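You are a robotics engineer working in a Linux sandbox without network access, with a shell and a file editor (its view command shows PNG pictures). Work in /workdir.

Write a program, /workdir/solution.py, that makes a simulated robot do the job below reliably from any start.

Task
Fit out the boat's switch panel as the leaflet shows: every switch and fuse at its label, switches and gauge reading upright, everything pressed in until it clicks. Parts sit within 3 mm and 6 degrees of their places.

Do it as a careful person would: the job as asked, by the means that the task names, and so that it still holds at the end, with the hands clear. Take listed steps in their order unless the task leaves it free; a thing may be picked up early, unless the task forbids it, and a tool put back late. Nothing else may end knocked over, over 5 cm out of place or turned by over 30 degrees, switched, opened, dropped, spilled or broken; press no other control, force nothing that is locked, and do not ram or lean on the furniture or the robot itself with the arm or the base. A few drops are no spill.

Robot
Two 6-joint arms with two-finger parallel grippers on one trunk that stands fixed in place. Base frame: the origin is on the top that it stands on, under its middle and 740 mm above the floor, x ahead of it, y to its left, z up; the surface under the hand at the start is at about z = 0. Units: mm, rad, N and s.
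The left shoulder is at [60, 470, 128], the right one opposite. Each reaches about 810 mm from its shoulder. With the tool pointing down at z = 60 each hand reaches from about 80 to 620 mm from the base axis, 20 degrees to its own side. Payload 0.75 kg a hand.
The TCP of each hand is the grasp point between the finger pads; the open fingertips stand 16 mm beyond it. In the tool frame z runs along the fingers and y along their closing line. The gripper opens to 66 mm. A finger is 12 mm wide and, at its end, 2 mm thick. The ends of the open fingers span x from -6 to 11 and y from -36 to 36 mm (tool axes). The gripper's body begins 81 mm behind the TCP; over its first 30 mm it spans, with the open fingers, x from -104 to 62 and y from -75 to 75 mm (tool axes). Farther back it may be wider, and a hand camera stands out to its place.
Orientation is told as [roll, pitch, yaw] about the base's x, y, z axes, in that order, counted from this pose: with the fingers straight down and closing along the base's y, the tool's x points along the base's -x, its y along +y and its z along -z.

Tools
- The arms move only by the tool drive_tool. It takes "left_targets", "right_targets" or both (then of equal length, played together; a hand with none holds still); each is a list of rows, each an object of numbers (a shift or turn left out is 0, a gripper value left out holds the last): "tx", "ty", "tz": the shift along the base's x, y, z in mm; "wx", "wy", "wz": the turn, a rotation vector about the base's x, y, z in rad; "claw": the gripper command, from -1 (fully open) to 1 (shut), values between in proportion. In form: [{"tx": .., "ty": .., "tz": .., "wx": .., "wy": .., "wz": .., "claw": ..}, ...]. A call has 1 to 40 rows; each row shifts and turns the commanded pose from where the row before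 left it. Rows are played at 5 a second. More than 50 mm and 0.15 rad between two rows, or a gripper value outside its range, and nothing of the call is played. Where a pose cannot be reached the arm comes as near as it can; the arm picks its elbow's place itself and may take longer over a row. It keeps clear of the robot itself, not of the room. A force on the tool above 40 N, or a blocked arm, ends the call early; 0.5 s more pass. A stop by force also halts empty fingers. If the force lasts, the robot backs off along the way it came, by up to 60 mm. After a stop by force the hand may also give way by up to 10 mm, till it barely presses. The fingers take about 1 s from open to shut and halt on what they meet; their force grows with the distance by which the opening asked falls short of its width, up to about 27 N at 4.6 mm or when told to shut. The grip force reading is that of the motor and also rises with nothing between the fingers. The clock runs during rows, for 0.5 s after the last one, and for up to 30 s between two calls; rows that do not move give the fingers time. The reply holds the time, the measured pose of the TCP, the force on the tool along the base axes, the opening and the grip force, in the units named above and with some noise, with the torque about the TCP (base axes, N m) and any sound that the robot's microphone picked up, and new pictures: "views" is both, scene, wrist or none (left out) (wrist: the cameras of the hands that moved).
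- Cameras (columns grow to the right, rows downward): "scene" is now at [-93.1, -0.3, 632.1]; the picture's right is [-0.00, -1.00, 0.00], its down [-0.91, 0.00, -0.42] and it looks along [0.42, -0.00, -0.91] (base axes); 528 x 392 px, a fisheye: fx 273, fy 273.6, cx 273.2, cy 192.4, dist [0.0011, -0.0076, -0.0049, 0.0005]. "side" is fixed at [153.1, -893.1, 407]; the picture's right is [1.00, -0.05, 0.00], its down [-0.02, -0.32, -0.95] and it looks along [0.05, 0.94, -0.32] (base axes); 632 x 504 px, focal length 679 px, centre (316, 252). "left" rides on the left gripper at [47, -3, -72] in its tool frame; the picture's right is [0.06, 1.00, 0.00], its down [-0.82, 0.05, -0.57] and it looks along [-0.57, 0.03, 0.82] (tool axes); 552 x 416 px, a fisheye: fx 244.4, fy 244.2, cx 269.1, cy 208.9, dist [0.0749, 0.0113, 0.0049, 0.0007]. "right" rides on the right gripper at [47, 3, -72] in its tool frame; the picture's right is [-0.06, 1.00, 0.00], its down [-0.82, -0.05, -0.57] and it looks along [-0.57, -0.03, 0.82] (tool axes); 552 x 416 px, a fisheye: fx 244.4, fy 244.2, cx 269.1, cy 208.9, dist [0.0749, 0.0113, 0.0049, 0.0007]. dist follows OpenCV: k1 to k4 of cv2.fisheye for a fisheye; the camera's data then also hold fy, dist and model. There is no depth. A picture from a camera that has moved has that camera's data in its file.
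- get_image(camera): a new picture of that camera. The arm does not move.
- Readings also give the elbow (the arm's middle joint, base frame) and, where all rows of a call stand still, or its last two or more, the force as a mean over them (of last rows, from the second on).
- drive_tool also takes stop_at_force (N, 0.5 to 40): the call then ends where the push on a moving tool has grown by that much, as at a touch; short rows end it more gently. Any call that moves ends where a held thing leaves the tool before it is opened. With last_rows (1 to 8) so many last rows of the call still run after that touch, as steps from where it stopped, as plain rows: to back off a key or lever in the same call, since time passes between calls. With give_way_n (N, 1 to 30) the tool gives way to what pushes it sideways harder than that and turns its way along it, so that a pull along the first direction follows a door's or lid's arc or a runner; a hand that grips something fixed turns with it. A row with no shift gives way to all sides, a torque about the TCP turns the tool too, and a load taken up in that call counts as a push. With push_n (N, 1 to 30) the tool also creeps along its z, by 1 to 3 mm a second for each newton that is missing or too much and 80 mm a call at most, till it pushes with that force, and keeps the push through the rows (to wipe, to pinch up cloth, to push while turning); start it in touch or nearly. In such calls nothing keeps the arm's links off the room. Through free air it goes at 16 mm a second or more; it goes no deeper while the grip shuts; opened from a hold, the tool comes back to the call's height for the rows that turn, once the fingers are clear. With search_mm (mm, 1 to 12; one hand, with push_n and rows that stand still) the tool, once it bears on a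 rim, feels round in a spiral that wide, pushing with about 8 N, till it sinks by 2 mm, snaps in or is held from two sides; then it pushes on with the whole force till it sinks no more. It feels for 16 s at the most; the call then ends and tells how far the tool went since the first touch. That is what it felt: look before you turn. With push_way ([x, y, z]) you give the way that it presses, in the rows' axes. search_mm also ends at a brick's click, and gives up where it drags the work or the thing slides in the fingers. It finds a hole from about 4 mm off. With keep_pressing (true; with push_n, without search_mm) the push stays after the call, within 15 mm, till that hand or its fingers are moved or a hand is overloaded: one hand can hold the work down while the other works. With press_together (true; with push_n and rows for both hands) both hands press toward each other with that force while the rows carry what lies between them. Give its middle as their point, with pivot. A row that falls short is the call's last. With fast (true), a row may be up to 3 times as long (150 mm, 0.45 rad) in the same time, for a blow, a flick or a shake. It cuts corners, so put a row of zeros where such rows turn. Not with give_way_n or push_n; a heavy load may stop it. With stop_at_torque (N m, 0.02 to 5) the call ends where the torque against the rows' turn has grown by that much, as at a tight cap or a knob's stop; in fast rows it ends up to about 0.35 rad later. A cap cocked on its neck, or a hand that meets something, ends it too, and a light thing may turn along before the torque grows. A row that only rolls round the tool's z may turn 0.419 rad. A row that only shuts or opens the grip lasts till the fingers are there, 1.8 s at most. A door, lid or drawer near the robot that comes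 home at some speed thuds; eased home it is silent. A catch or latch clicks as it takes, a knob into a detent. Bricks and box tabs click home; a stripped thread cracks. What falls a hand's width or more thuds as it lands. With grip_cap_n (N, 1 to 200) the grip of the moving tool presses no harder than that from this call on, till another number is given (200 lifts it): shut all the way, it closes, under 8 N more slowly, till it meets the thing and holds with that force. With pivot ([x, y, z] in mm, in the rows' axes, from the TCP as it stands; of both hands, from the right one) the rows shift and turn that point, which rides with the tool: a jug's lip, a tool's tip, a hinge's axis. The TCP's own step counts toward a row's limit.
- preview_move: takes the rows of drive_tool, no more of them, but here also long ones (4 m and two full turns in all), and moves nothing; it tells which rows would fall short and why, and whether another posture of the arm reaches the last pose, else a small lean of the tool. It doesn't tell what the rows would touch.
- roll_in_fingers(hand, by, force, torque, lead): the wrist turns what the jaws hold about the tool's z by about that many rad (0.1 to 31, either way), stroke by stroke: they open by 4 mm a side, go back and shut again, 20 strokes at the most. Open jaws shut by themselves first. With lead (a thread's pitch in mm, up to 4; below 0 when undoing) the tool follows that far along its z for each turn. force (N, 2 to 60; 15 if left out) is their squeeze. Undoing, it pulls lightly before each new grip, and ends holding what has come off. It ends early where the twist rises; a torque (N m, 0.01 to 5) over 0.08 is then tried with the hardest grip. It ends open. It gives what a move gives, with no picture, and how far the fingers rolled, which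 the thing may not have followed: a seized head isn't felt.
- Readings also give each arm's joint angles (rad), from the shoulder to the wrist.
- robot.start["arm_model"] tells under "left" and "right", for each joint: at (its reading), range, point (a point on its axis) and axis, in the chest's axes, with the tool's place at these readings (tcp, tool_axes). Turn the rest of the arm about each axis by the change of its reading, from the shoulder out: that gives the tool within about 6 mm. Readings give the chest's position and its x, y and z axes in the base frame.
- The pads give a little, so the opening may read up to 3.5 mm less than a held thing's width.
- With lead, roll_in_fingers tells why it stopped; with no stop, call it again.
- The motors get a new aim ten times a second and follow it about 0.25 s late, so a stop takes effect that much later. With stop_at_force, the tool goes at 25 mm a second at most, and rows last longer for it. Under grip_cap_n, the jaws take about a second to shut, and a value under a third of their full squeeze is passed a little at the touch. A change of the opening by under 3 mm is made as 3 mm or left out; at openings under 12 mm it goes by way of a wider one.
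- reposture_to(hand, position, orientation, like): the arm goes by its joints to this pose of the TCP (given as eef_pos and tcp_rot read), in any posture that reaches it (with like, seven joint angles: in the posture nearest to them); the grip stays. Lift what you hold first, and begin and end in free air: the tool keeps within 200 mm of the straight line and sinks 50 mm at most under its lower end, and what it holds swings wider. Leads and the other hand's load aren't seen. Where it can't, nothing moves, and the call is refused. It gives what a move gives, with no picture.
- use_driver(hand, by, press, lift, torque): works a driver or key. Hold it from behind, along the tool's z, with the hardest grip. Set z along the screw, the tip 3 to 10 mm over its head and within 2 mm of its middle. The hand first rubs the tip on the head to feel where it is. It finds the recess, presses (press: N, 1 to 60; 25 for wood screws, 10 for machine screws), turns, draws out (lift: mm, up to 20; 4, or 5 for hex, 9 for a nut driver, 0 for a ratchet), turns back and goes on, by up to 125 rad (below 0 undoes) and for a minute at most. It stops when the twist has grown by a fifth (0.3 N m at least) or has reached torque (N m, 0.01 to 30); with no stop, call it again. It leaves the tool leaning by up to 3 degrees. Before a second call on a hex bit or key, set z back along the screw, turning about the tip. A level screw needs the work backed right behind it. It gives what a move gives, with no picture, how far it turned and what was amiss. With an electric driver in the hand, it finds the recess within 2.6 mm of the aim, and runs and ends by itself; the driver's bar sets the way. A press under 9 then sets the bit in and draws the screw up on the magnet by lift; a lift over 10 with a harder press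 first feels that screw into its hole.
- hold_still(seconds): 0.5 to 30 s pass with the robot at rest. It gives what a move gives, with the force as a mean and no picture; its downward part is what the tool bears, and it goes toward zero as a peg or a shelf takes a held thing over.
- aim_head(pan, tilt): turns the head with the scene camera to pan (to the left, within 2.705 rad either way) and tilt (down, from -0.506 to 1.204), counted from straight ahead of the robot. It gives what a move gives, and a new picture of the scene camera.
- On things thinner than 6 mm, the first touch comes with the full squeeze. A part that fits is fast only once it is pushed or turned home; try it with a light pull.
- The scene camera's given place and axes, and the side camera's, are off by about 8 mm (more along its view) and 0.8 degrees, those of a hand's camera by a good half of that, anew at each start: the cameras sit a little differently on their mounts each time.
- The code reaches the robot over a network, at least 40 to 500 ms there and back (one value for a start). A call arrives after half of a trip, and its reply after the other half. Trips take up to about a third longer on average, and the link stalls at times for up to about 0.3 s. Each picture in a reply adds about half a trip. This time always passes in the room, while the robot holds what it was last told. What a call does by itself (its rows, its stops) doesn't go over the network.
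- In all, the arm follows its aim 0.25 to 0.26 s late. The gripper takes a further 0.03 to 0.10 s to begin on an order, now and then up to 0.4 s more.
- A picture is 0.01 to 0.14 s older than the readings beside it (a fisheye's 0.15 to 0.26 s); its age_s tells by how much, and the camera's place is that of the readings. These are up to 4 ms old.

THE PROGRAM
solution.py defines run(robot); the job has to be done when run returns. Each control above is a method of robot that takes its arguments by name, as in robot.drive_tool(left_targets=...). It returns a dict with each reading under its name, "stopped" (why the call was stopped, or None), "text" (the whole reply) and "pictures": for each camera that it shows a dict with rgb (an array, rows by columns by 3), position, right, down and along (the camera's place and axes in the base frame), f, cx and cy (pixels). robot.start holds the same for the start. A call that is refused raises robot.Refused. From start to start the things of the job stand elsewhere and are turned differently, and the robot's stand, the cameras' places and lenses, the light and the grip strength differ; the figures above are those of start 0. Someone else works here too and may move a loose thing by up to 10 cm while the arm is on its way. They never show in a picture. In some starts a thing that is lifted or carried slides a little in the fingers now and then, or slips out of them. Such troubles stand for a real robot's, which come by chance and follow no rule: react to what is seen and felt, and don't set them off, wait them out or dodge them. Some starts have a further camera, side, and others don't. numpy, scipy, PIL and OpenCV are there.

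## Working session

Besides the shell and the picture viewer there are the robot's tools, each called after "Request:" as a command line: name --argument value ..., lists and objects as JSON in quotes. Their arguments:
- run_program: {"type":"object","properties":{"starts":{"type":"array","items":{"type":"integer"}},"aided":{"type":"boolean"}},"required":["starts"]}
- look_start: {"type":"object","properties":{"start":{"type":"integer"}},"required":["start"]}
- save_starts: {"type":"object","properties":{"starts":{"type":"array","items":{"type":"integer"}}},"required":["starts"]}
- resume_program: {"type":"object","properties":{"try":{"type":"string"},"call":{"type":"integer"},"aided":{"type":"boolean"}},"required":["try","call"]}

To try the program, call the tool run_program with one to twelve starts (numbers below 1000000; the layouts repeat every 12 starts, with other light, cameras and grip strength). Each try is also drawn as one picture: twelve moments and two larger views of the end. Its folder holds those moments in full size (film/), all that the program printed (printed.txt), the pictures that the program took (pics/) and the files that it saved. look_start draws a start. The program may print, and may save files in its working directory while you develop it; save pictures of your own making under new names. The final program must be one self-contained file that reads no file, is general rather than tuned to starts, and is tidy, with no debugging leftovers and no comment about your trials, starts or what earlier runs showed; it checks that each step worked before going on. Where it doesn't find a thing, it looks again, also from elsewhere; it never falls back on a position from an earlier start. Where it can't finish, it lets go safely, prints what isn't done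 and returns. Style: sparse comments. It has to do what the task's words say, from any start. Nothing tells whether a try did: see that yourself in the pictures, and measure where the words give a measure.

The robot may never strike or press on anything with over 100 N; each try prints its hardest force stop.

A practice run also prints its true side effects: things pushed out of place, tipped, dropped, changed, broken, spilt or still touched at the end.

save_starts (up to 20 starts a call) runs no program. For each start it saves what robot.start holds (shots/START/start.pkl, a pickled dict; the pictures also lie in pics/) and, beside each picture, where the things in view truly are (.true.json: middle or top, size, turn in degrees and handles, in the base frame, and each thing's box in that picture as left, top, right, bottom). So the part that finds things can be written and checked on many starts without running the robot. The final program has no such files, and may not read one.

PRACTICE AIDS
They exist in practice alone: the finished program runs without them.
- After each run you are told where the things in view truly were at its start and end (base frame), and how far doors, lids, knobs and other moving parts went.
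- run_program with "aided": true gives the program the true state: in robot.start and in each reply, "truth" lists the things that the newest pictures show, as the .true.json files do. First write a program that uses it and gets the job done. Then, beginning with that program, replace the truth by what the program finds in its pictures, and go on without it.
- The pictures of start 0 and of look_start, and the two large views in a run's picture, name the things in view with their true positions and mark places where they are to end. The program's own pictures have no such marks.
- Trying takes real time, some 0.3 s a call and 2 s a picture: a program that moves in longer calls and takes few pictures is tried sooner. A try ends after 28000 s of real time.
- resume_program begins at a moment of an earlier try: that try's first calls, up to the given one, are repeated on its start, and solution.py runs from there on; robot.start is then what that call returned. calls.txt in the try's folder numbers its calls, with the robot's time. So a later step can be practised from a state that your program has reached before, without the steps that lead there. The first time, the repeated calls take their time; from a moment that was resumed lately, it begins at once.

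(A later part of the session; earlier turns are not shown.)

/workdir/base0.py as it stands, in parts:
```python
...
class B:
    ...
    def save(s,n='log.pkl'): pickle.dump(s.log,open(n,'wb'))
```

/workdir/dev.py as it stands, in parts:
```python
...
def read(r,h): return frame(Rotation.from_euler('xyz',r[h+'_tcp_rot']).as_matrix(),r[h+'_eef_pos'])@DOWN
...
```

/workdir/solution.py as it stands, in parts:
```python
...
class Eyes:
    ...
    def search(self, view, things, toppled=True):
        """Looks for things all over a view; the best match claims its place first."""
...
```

View /workdir/runs/064_start614/film.png

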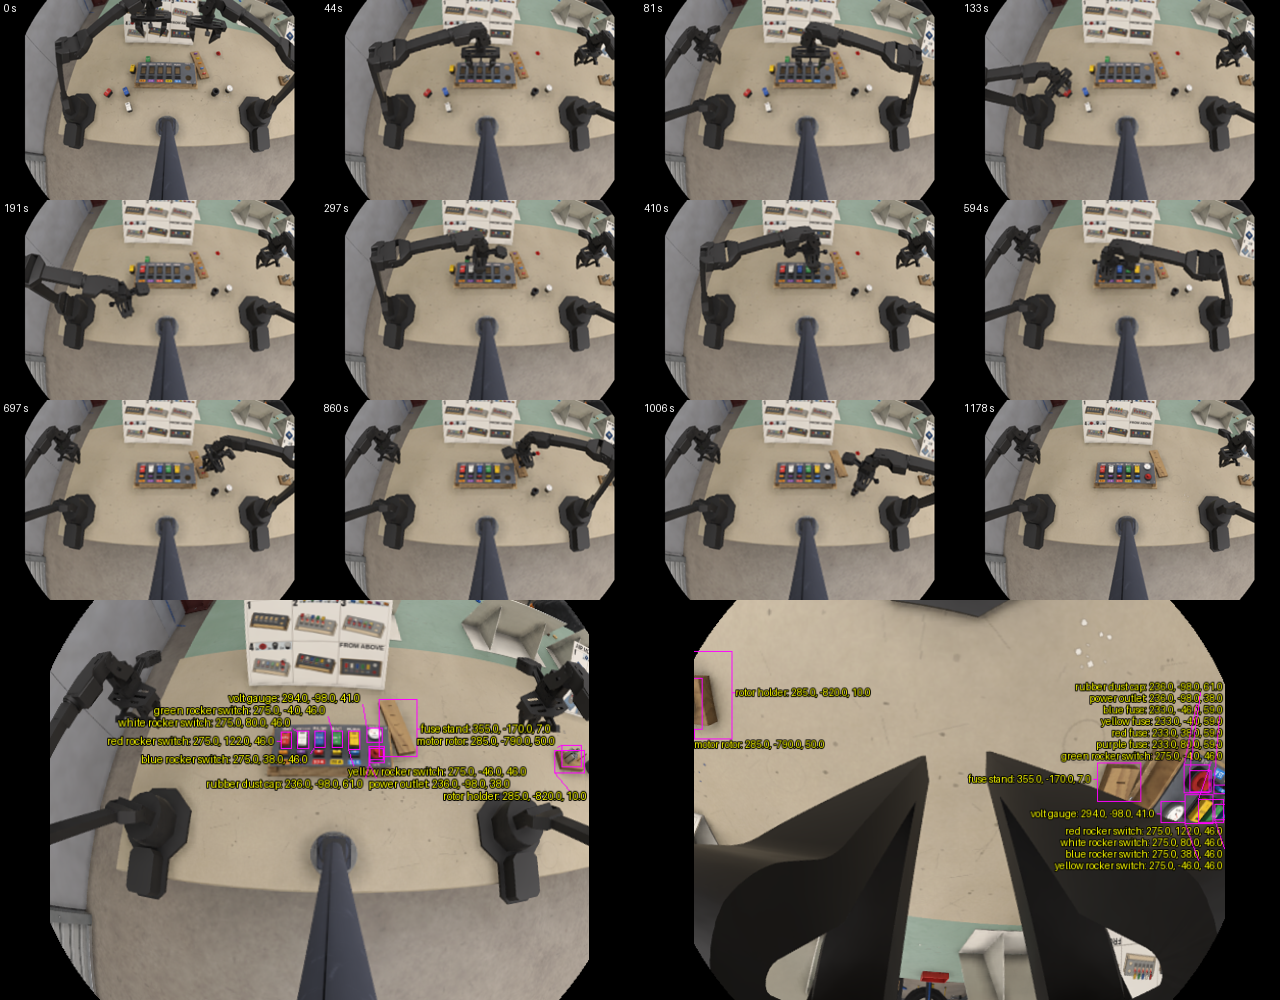

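```bash
cd /workdir && python3 - <<'E'
from PIL import Image,ImageDraw
fs=['613/pics/%s'%k for k in ('205_left','208_left','219_left','229_left')]+['614/pics/%s'%k for k in ('277_left','305_left','735_right','743_right','753_right','768_right')]+['616/pics/%s'%k for k in ('605_right','613_right','618_right','623_right','630_right','637_right','643_right','649_right','666_right','672_right')]
im=Image.new('RGB',(4*400,5*260))
for i,f in enumerate(fs):
    p=Image.open('runs/064_start'+f+'.png').crop((76,10,476,270)); ImageDraw.Draw(p).text((5,5),f,fill='yellow'); im.paste(p,(i%4*400,i//4*260))
im.save('v/a.png')
E
sed -n '240,270p' runs/064_start614/calls.txt | tr '\n' ';'
```

```text
240 405.2 s drive_tool;241 406.9 s drive_tool;242 408.3 s drive_tool;243 409.7 s drive_tool;244 411.2 s drive_tool;245 412.7 s drive_tool;246 413.7 s drive_tool;247 415.2 s drive_tool;248 416.6 s drive_tool;249 418.0 s drive_tool;250 419.5 s drive_tool;251 420.9 s drive_tool;252 422.3 s drive_tool;253 423.8 s drive_tool;254 424.8 s drive_tool;255 426.2 s drive_tool;256 427.6 s drive_tool;257 428.7 s drive_tool;258 430.1 s drive_tool;259 431.5 s drive_tool;260 434.0 s drive_tool;261 435.2 s drive_tool;262 436.4 s drive_tool;263 437.7 s drive_tool;264 438.7 s drive_tool;265 440.5 s drive_tool;266 442.5 s drive_tool;267 443.1 s preview_move;268 451.0 s drive_tool;269 451.8 s reposture_to;270 452.0 s preview_move;
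```

View /workdir/v/a.png

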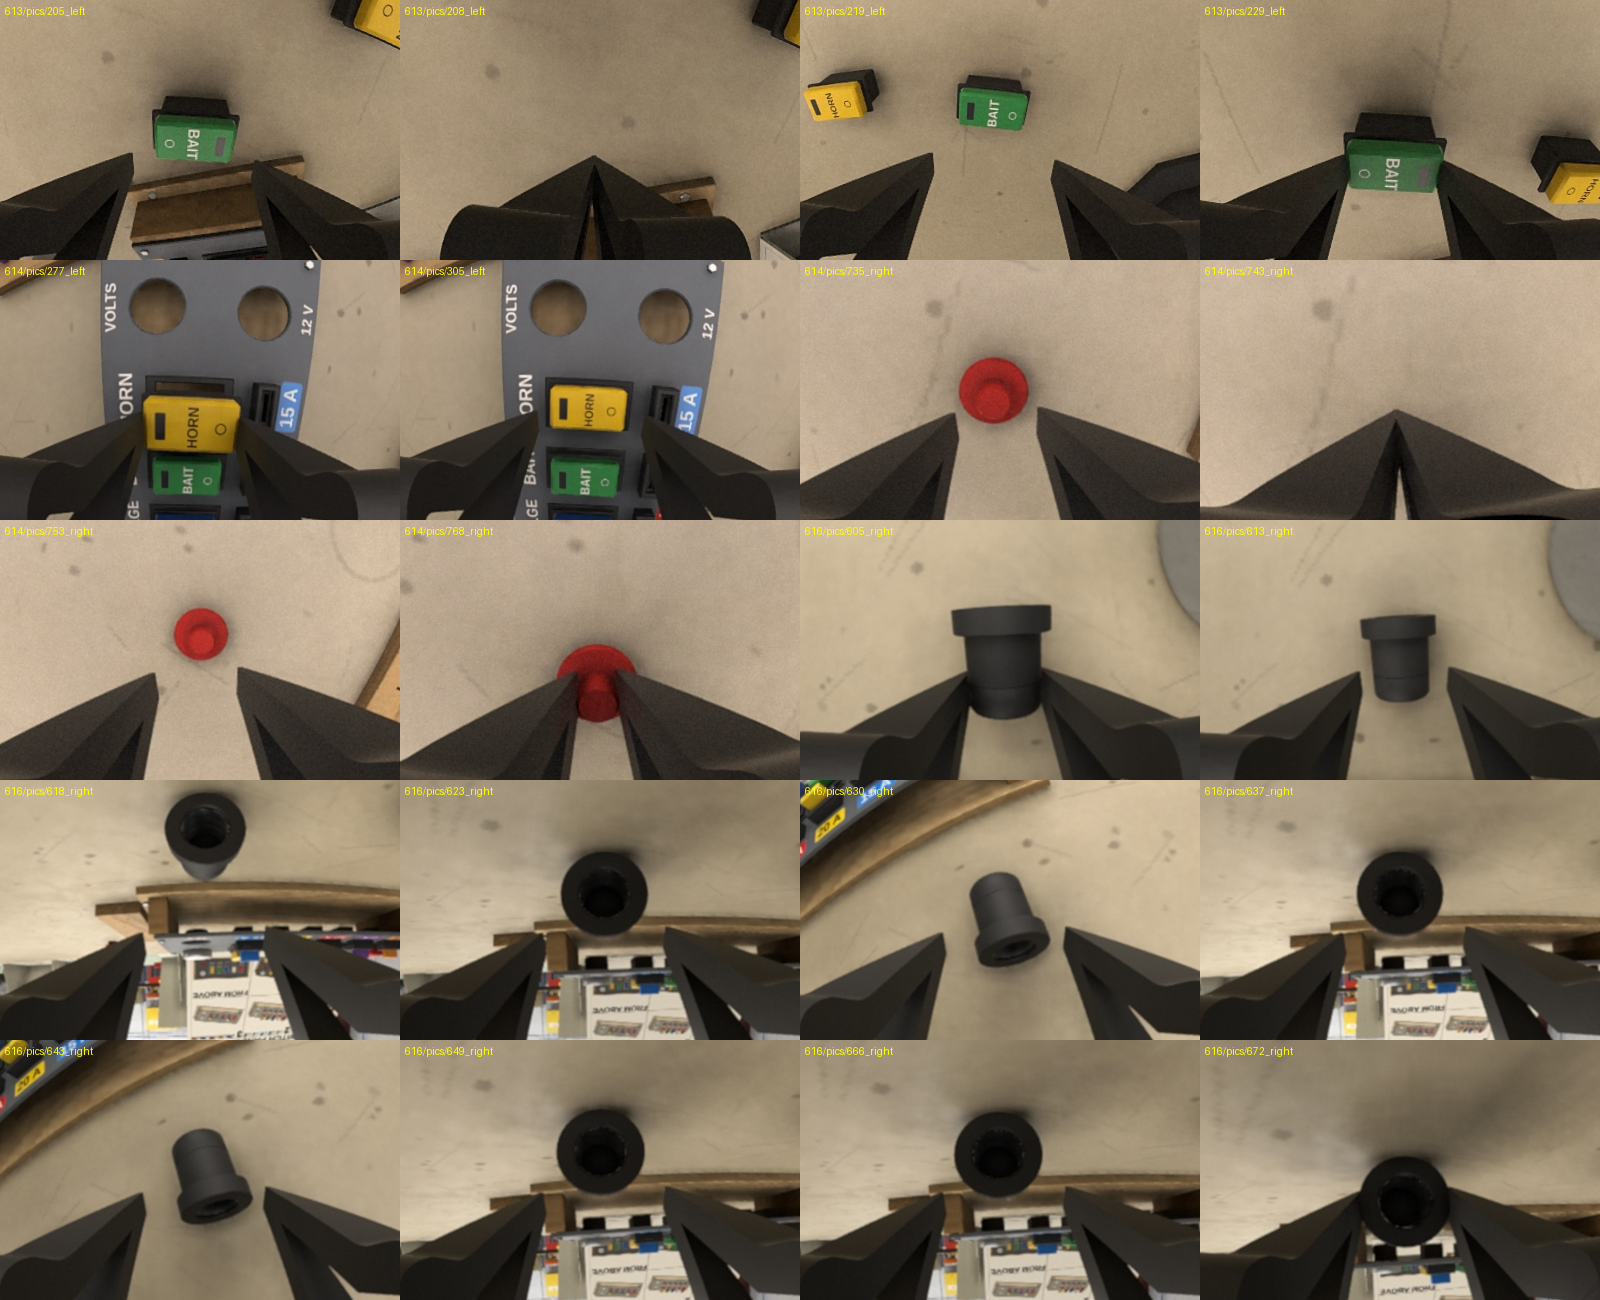

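```bash
cd /workdir && cmp solution.py runs/064_start623/solution.py && echo "identical to the file that was run" && python3 - <<'E'
import ast,re,tokenize
src=open('solution.py').read(); tree=ast.parse(src)
print('imports',[ast.unparse(n) for n in tree.body if isinstance(n,(ast.Import,ast.ImportFrom))])
print('file/debug use',re.findall(r'\bopen\(|pickle|truth|np\.load|imread|imwrite|time\.sleep|traceback|#D',src))
names={n.name for n in ast.walk(tree) if isinstance(n,(ast.FunctionDef,ast.ClassDef))}|{t.id for n in tree.body if isinstance(n,ast.Assign) for t in ast.walk(n.targets[0]) if isinstance(t,ast.Name)}
print('unused',[n for n in names if len(re.findall(r'\b'+n+r'\b',src))<2 and not n.startswith('__')])
print('prints',[ast.unparse(n)[:80] for n in ast.walk(tree) if isinstance(n,ast.Call) and getattr(n.func,'id','')=='print'])
for t in tokenize.generate_tokens(open('solution.py').readline):
    if t.type==tokenize.COMMENT and '----' not in t.string: print(t.start[0],t.string)
docs=[ast.get_docstring(n) for n in ast.walk(tree) if isinstance(n,(ast.FunctionDef,ast.ClassDef,ast.Module)) and ast.get_docstring(n)]
print([d for d in docs if re.search(r'trial|earlier|\brun\b|practice|layout|start \d',d)])
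E
```

```text
identical to the file that was run
imports ['import contextlib', 'import itertools', 'import re', 'from collections import namedtuple', 'import cv2', 'import numpy as np', 'from scipy.ndimage import convolve1d, gaussian_filter1d', 'from scipy.spatial.transform import Rotation']
file/debug use []
unused []
prints ["print('Not fitted: ' + ', '.join(missing) + '.' if missing else 'The panel is fi", "print(f'Stopped: {trouble}.')", "print(f'Trying again: {trouble}.')", "print(f'While withdrawing: {trouble}.')"]
267 # these come and go with the light
274 # lenses blur light
505 # of the robot's own readings
547 # N mm per rad
548 # rad
559 # turning back, forth
561 # what it holds, and the fingers' gap on it
562 # that part's pose in the tool's frame: now, and as it came to rest there
677 # the farther out, the harder the shoulder lifts
812 # where the fingers grip, in the tool's frame
820 # in which it can rest
828 # places where a close look did not find it
845 # widths across y and x, and the height that the fingertips go to
846 # above its seat where it starts to enter
847 # on entering
848 # between the fingertips that press on its top
853 # the last plan for it, and those that went wrong
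876 # One that lies flat is taken by its ends, with the corners of the fingertips.
1062 # short of the table's front edge
1080 # it keeps the same side up
1115 # a fuse held by its corners is let go half way in
1360 # white in the shade tells nothing
1433 # the least rating of a thing that is really there
1537 # where its colours deceive, its edges and marks may still show it unmoved
1832 # the fingers may be late
1953 # whatever went wrong, the hands are still to be emptied and cleared
['Turns joints by small angles. As they stick, the light ones take a run-up and the shoulder lifts first.']
```

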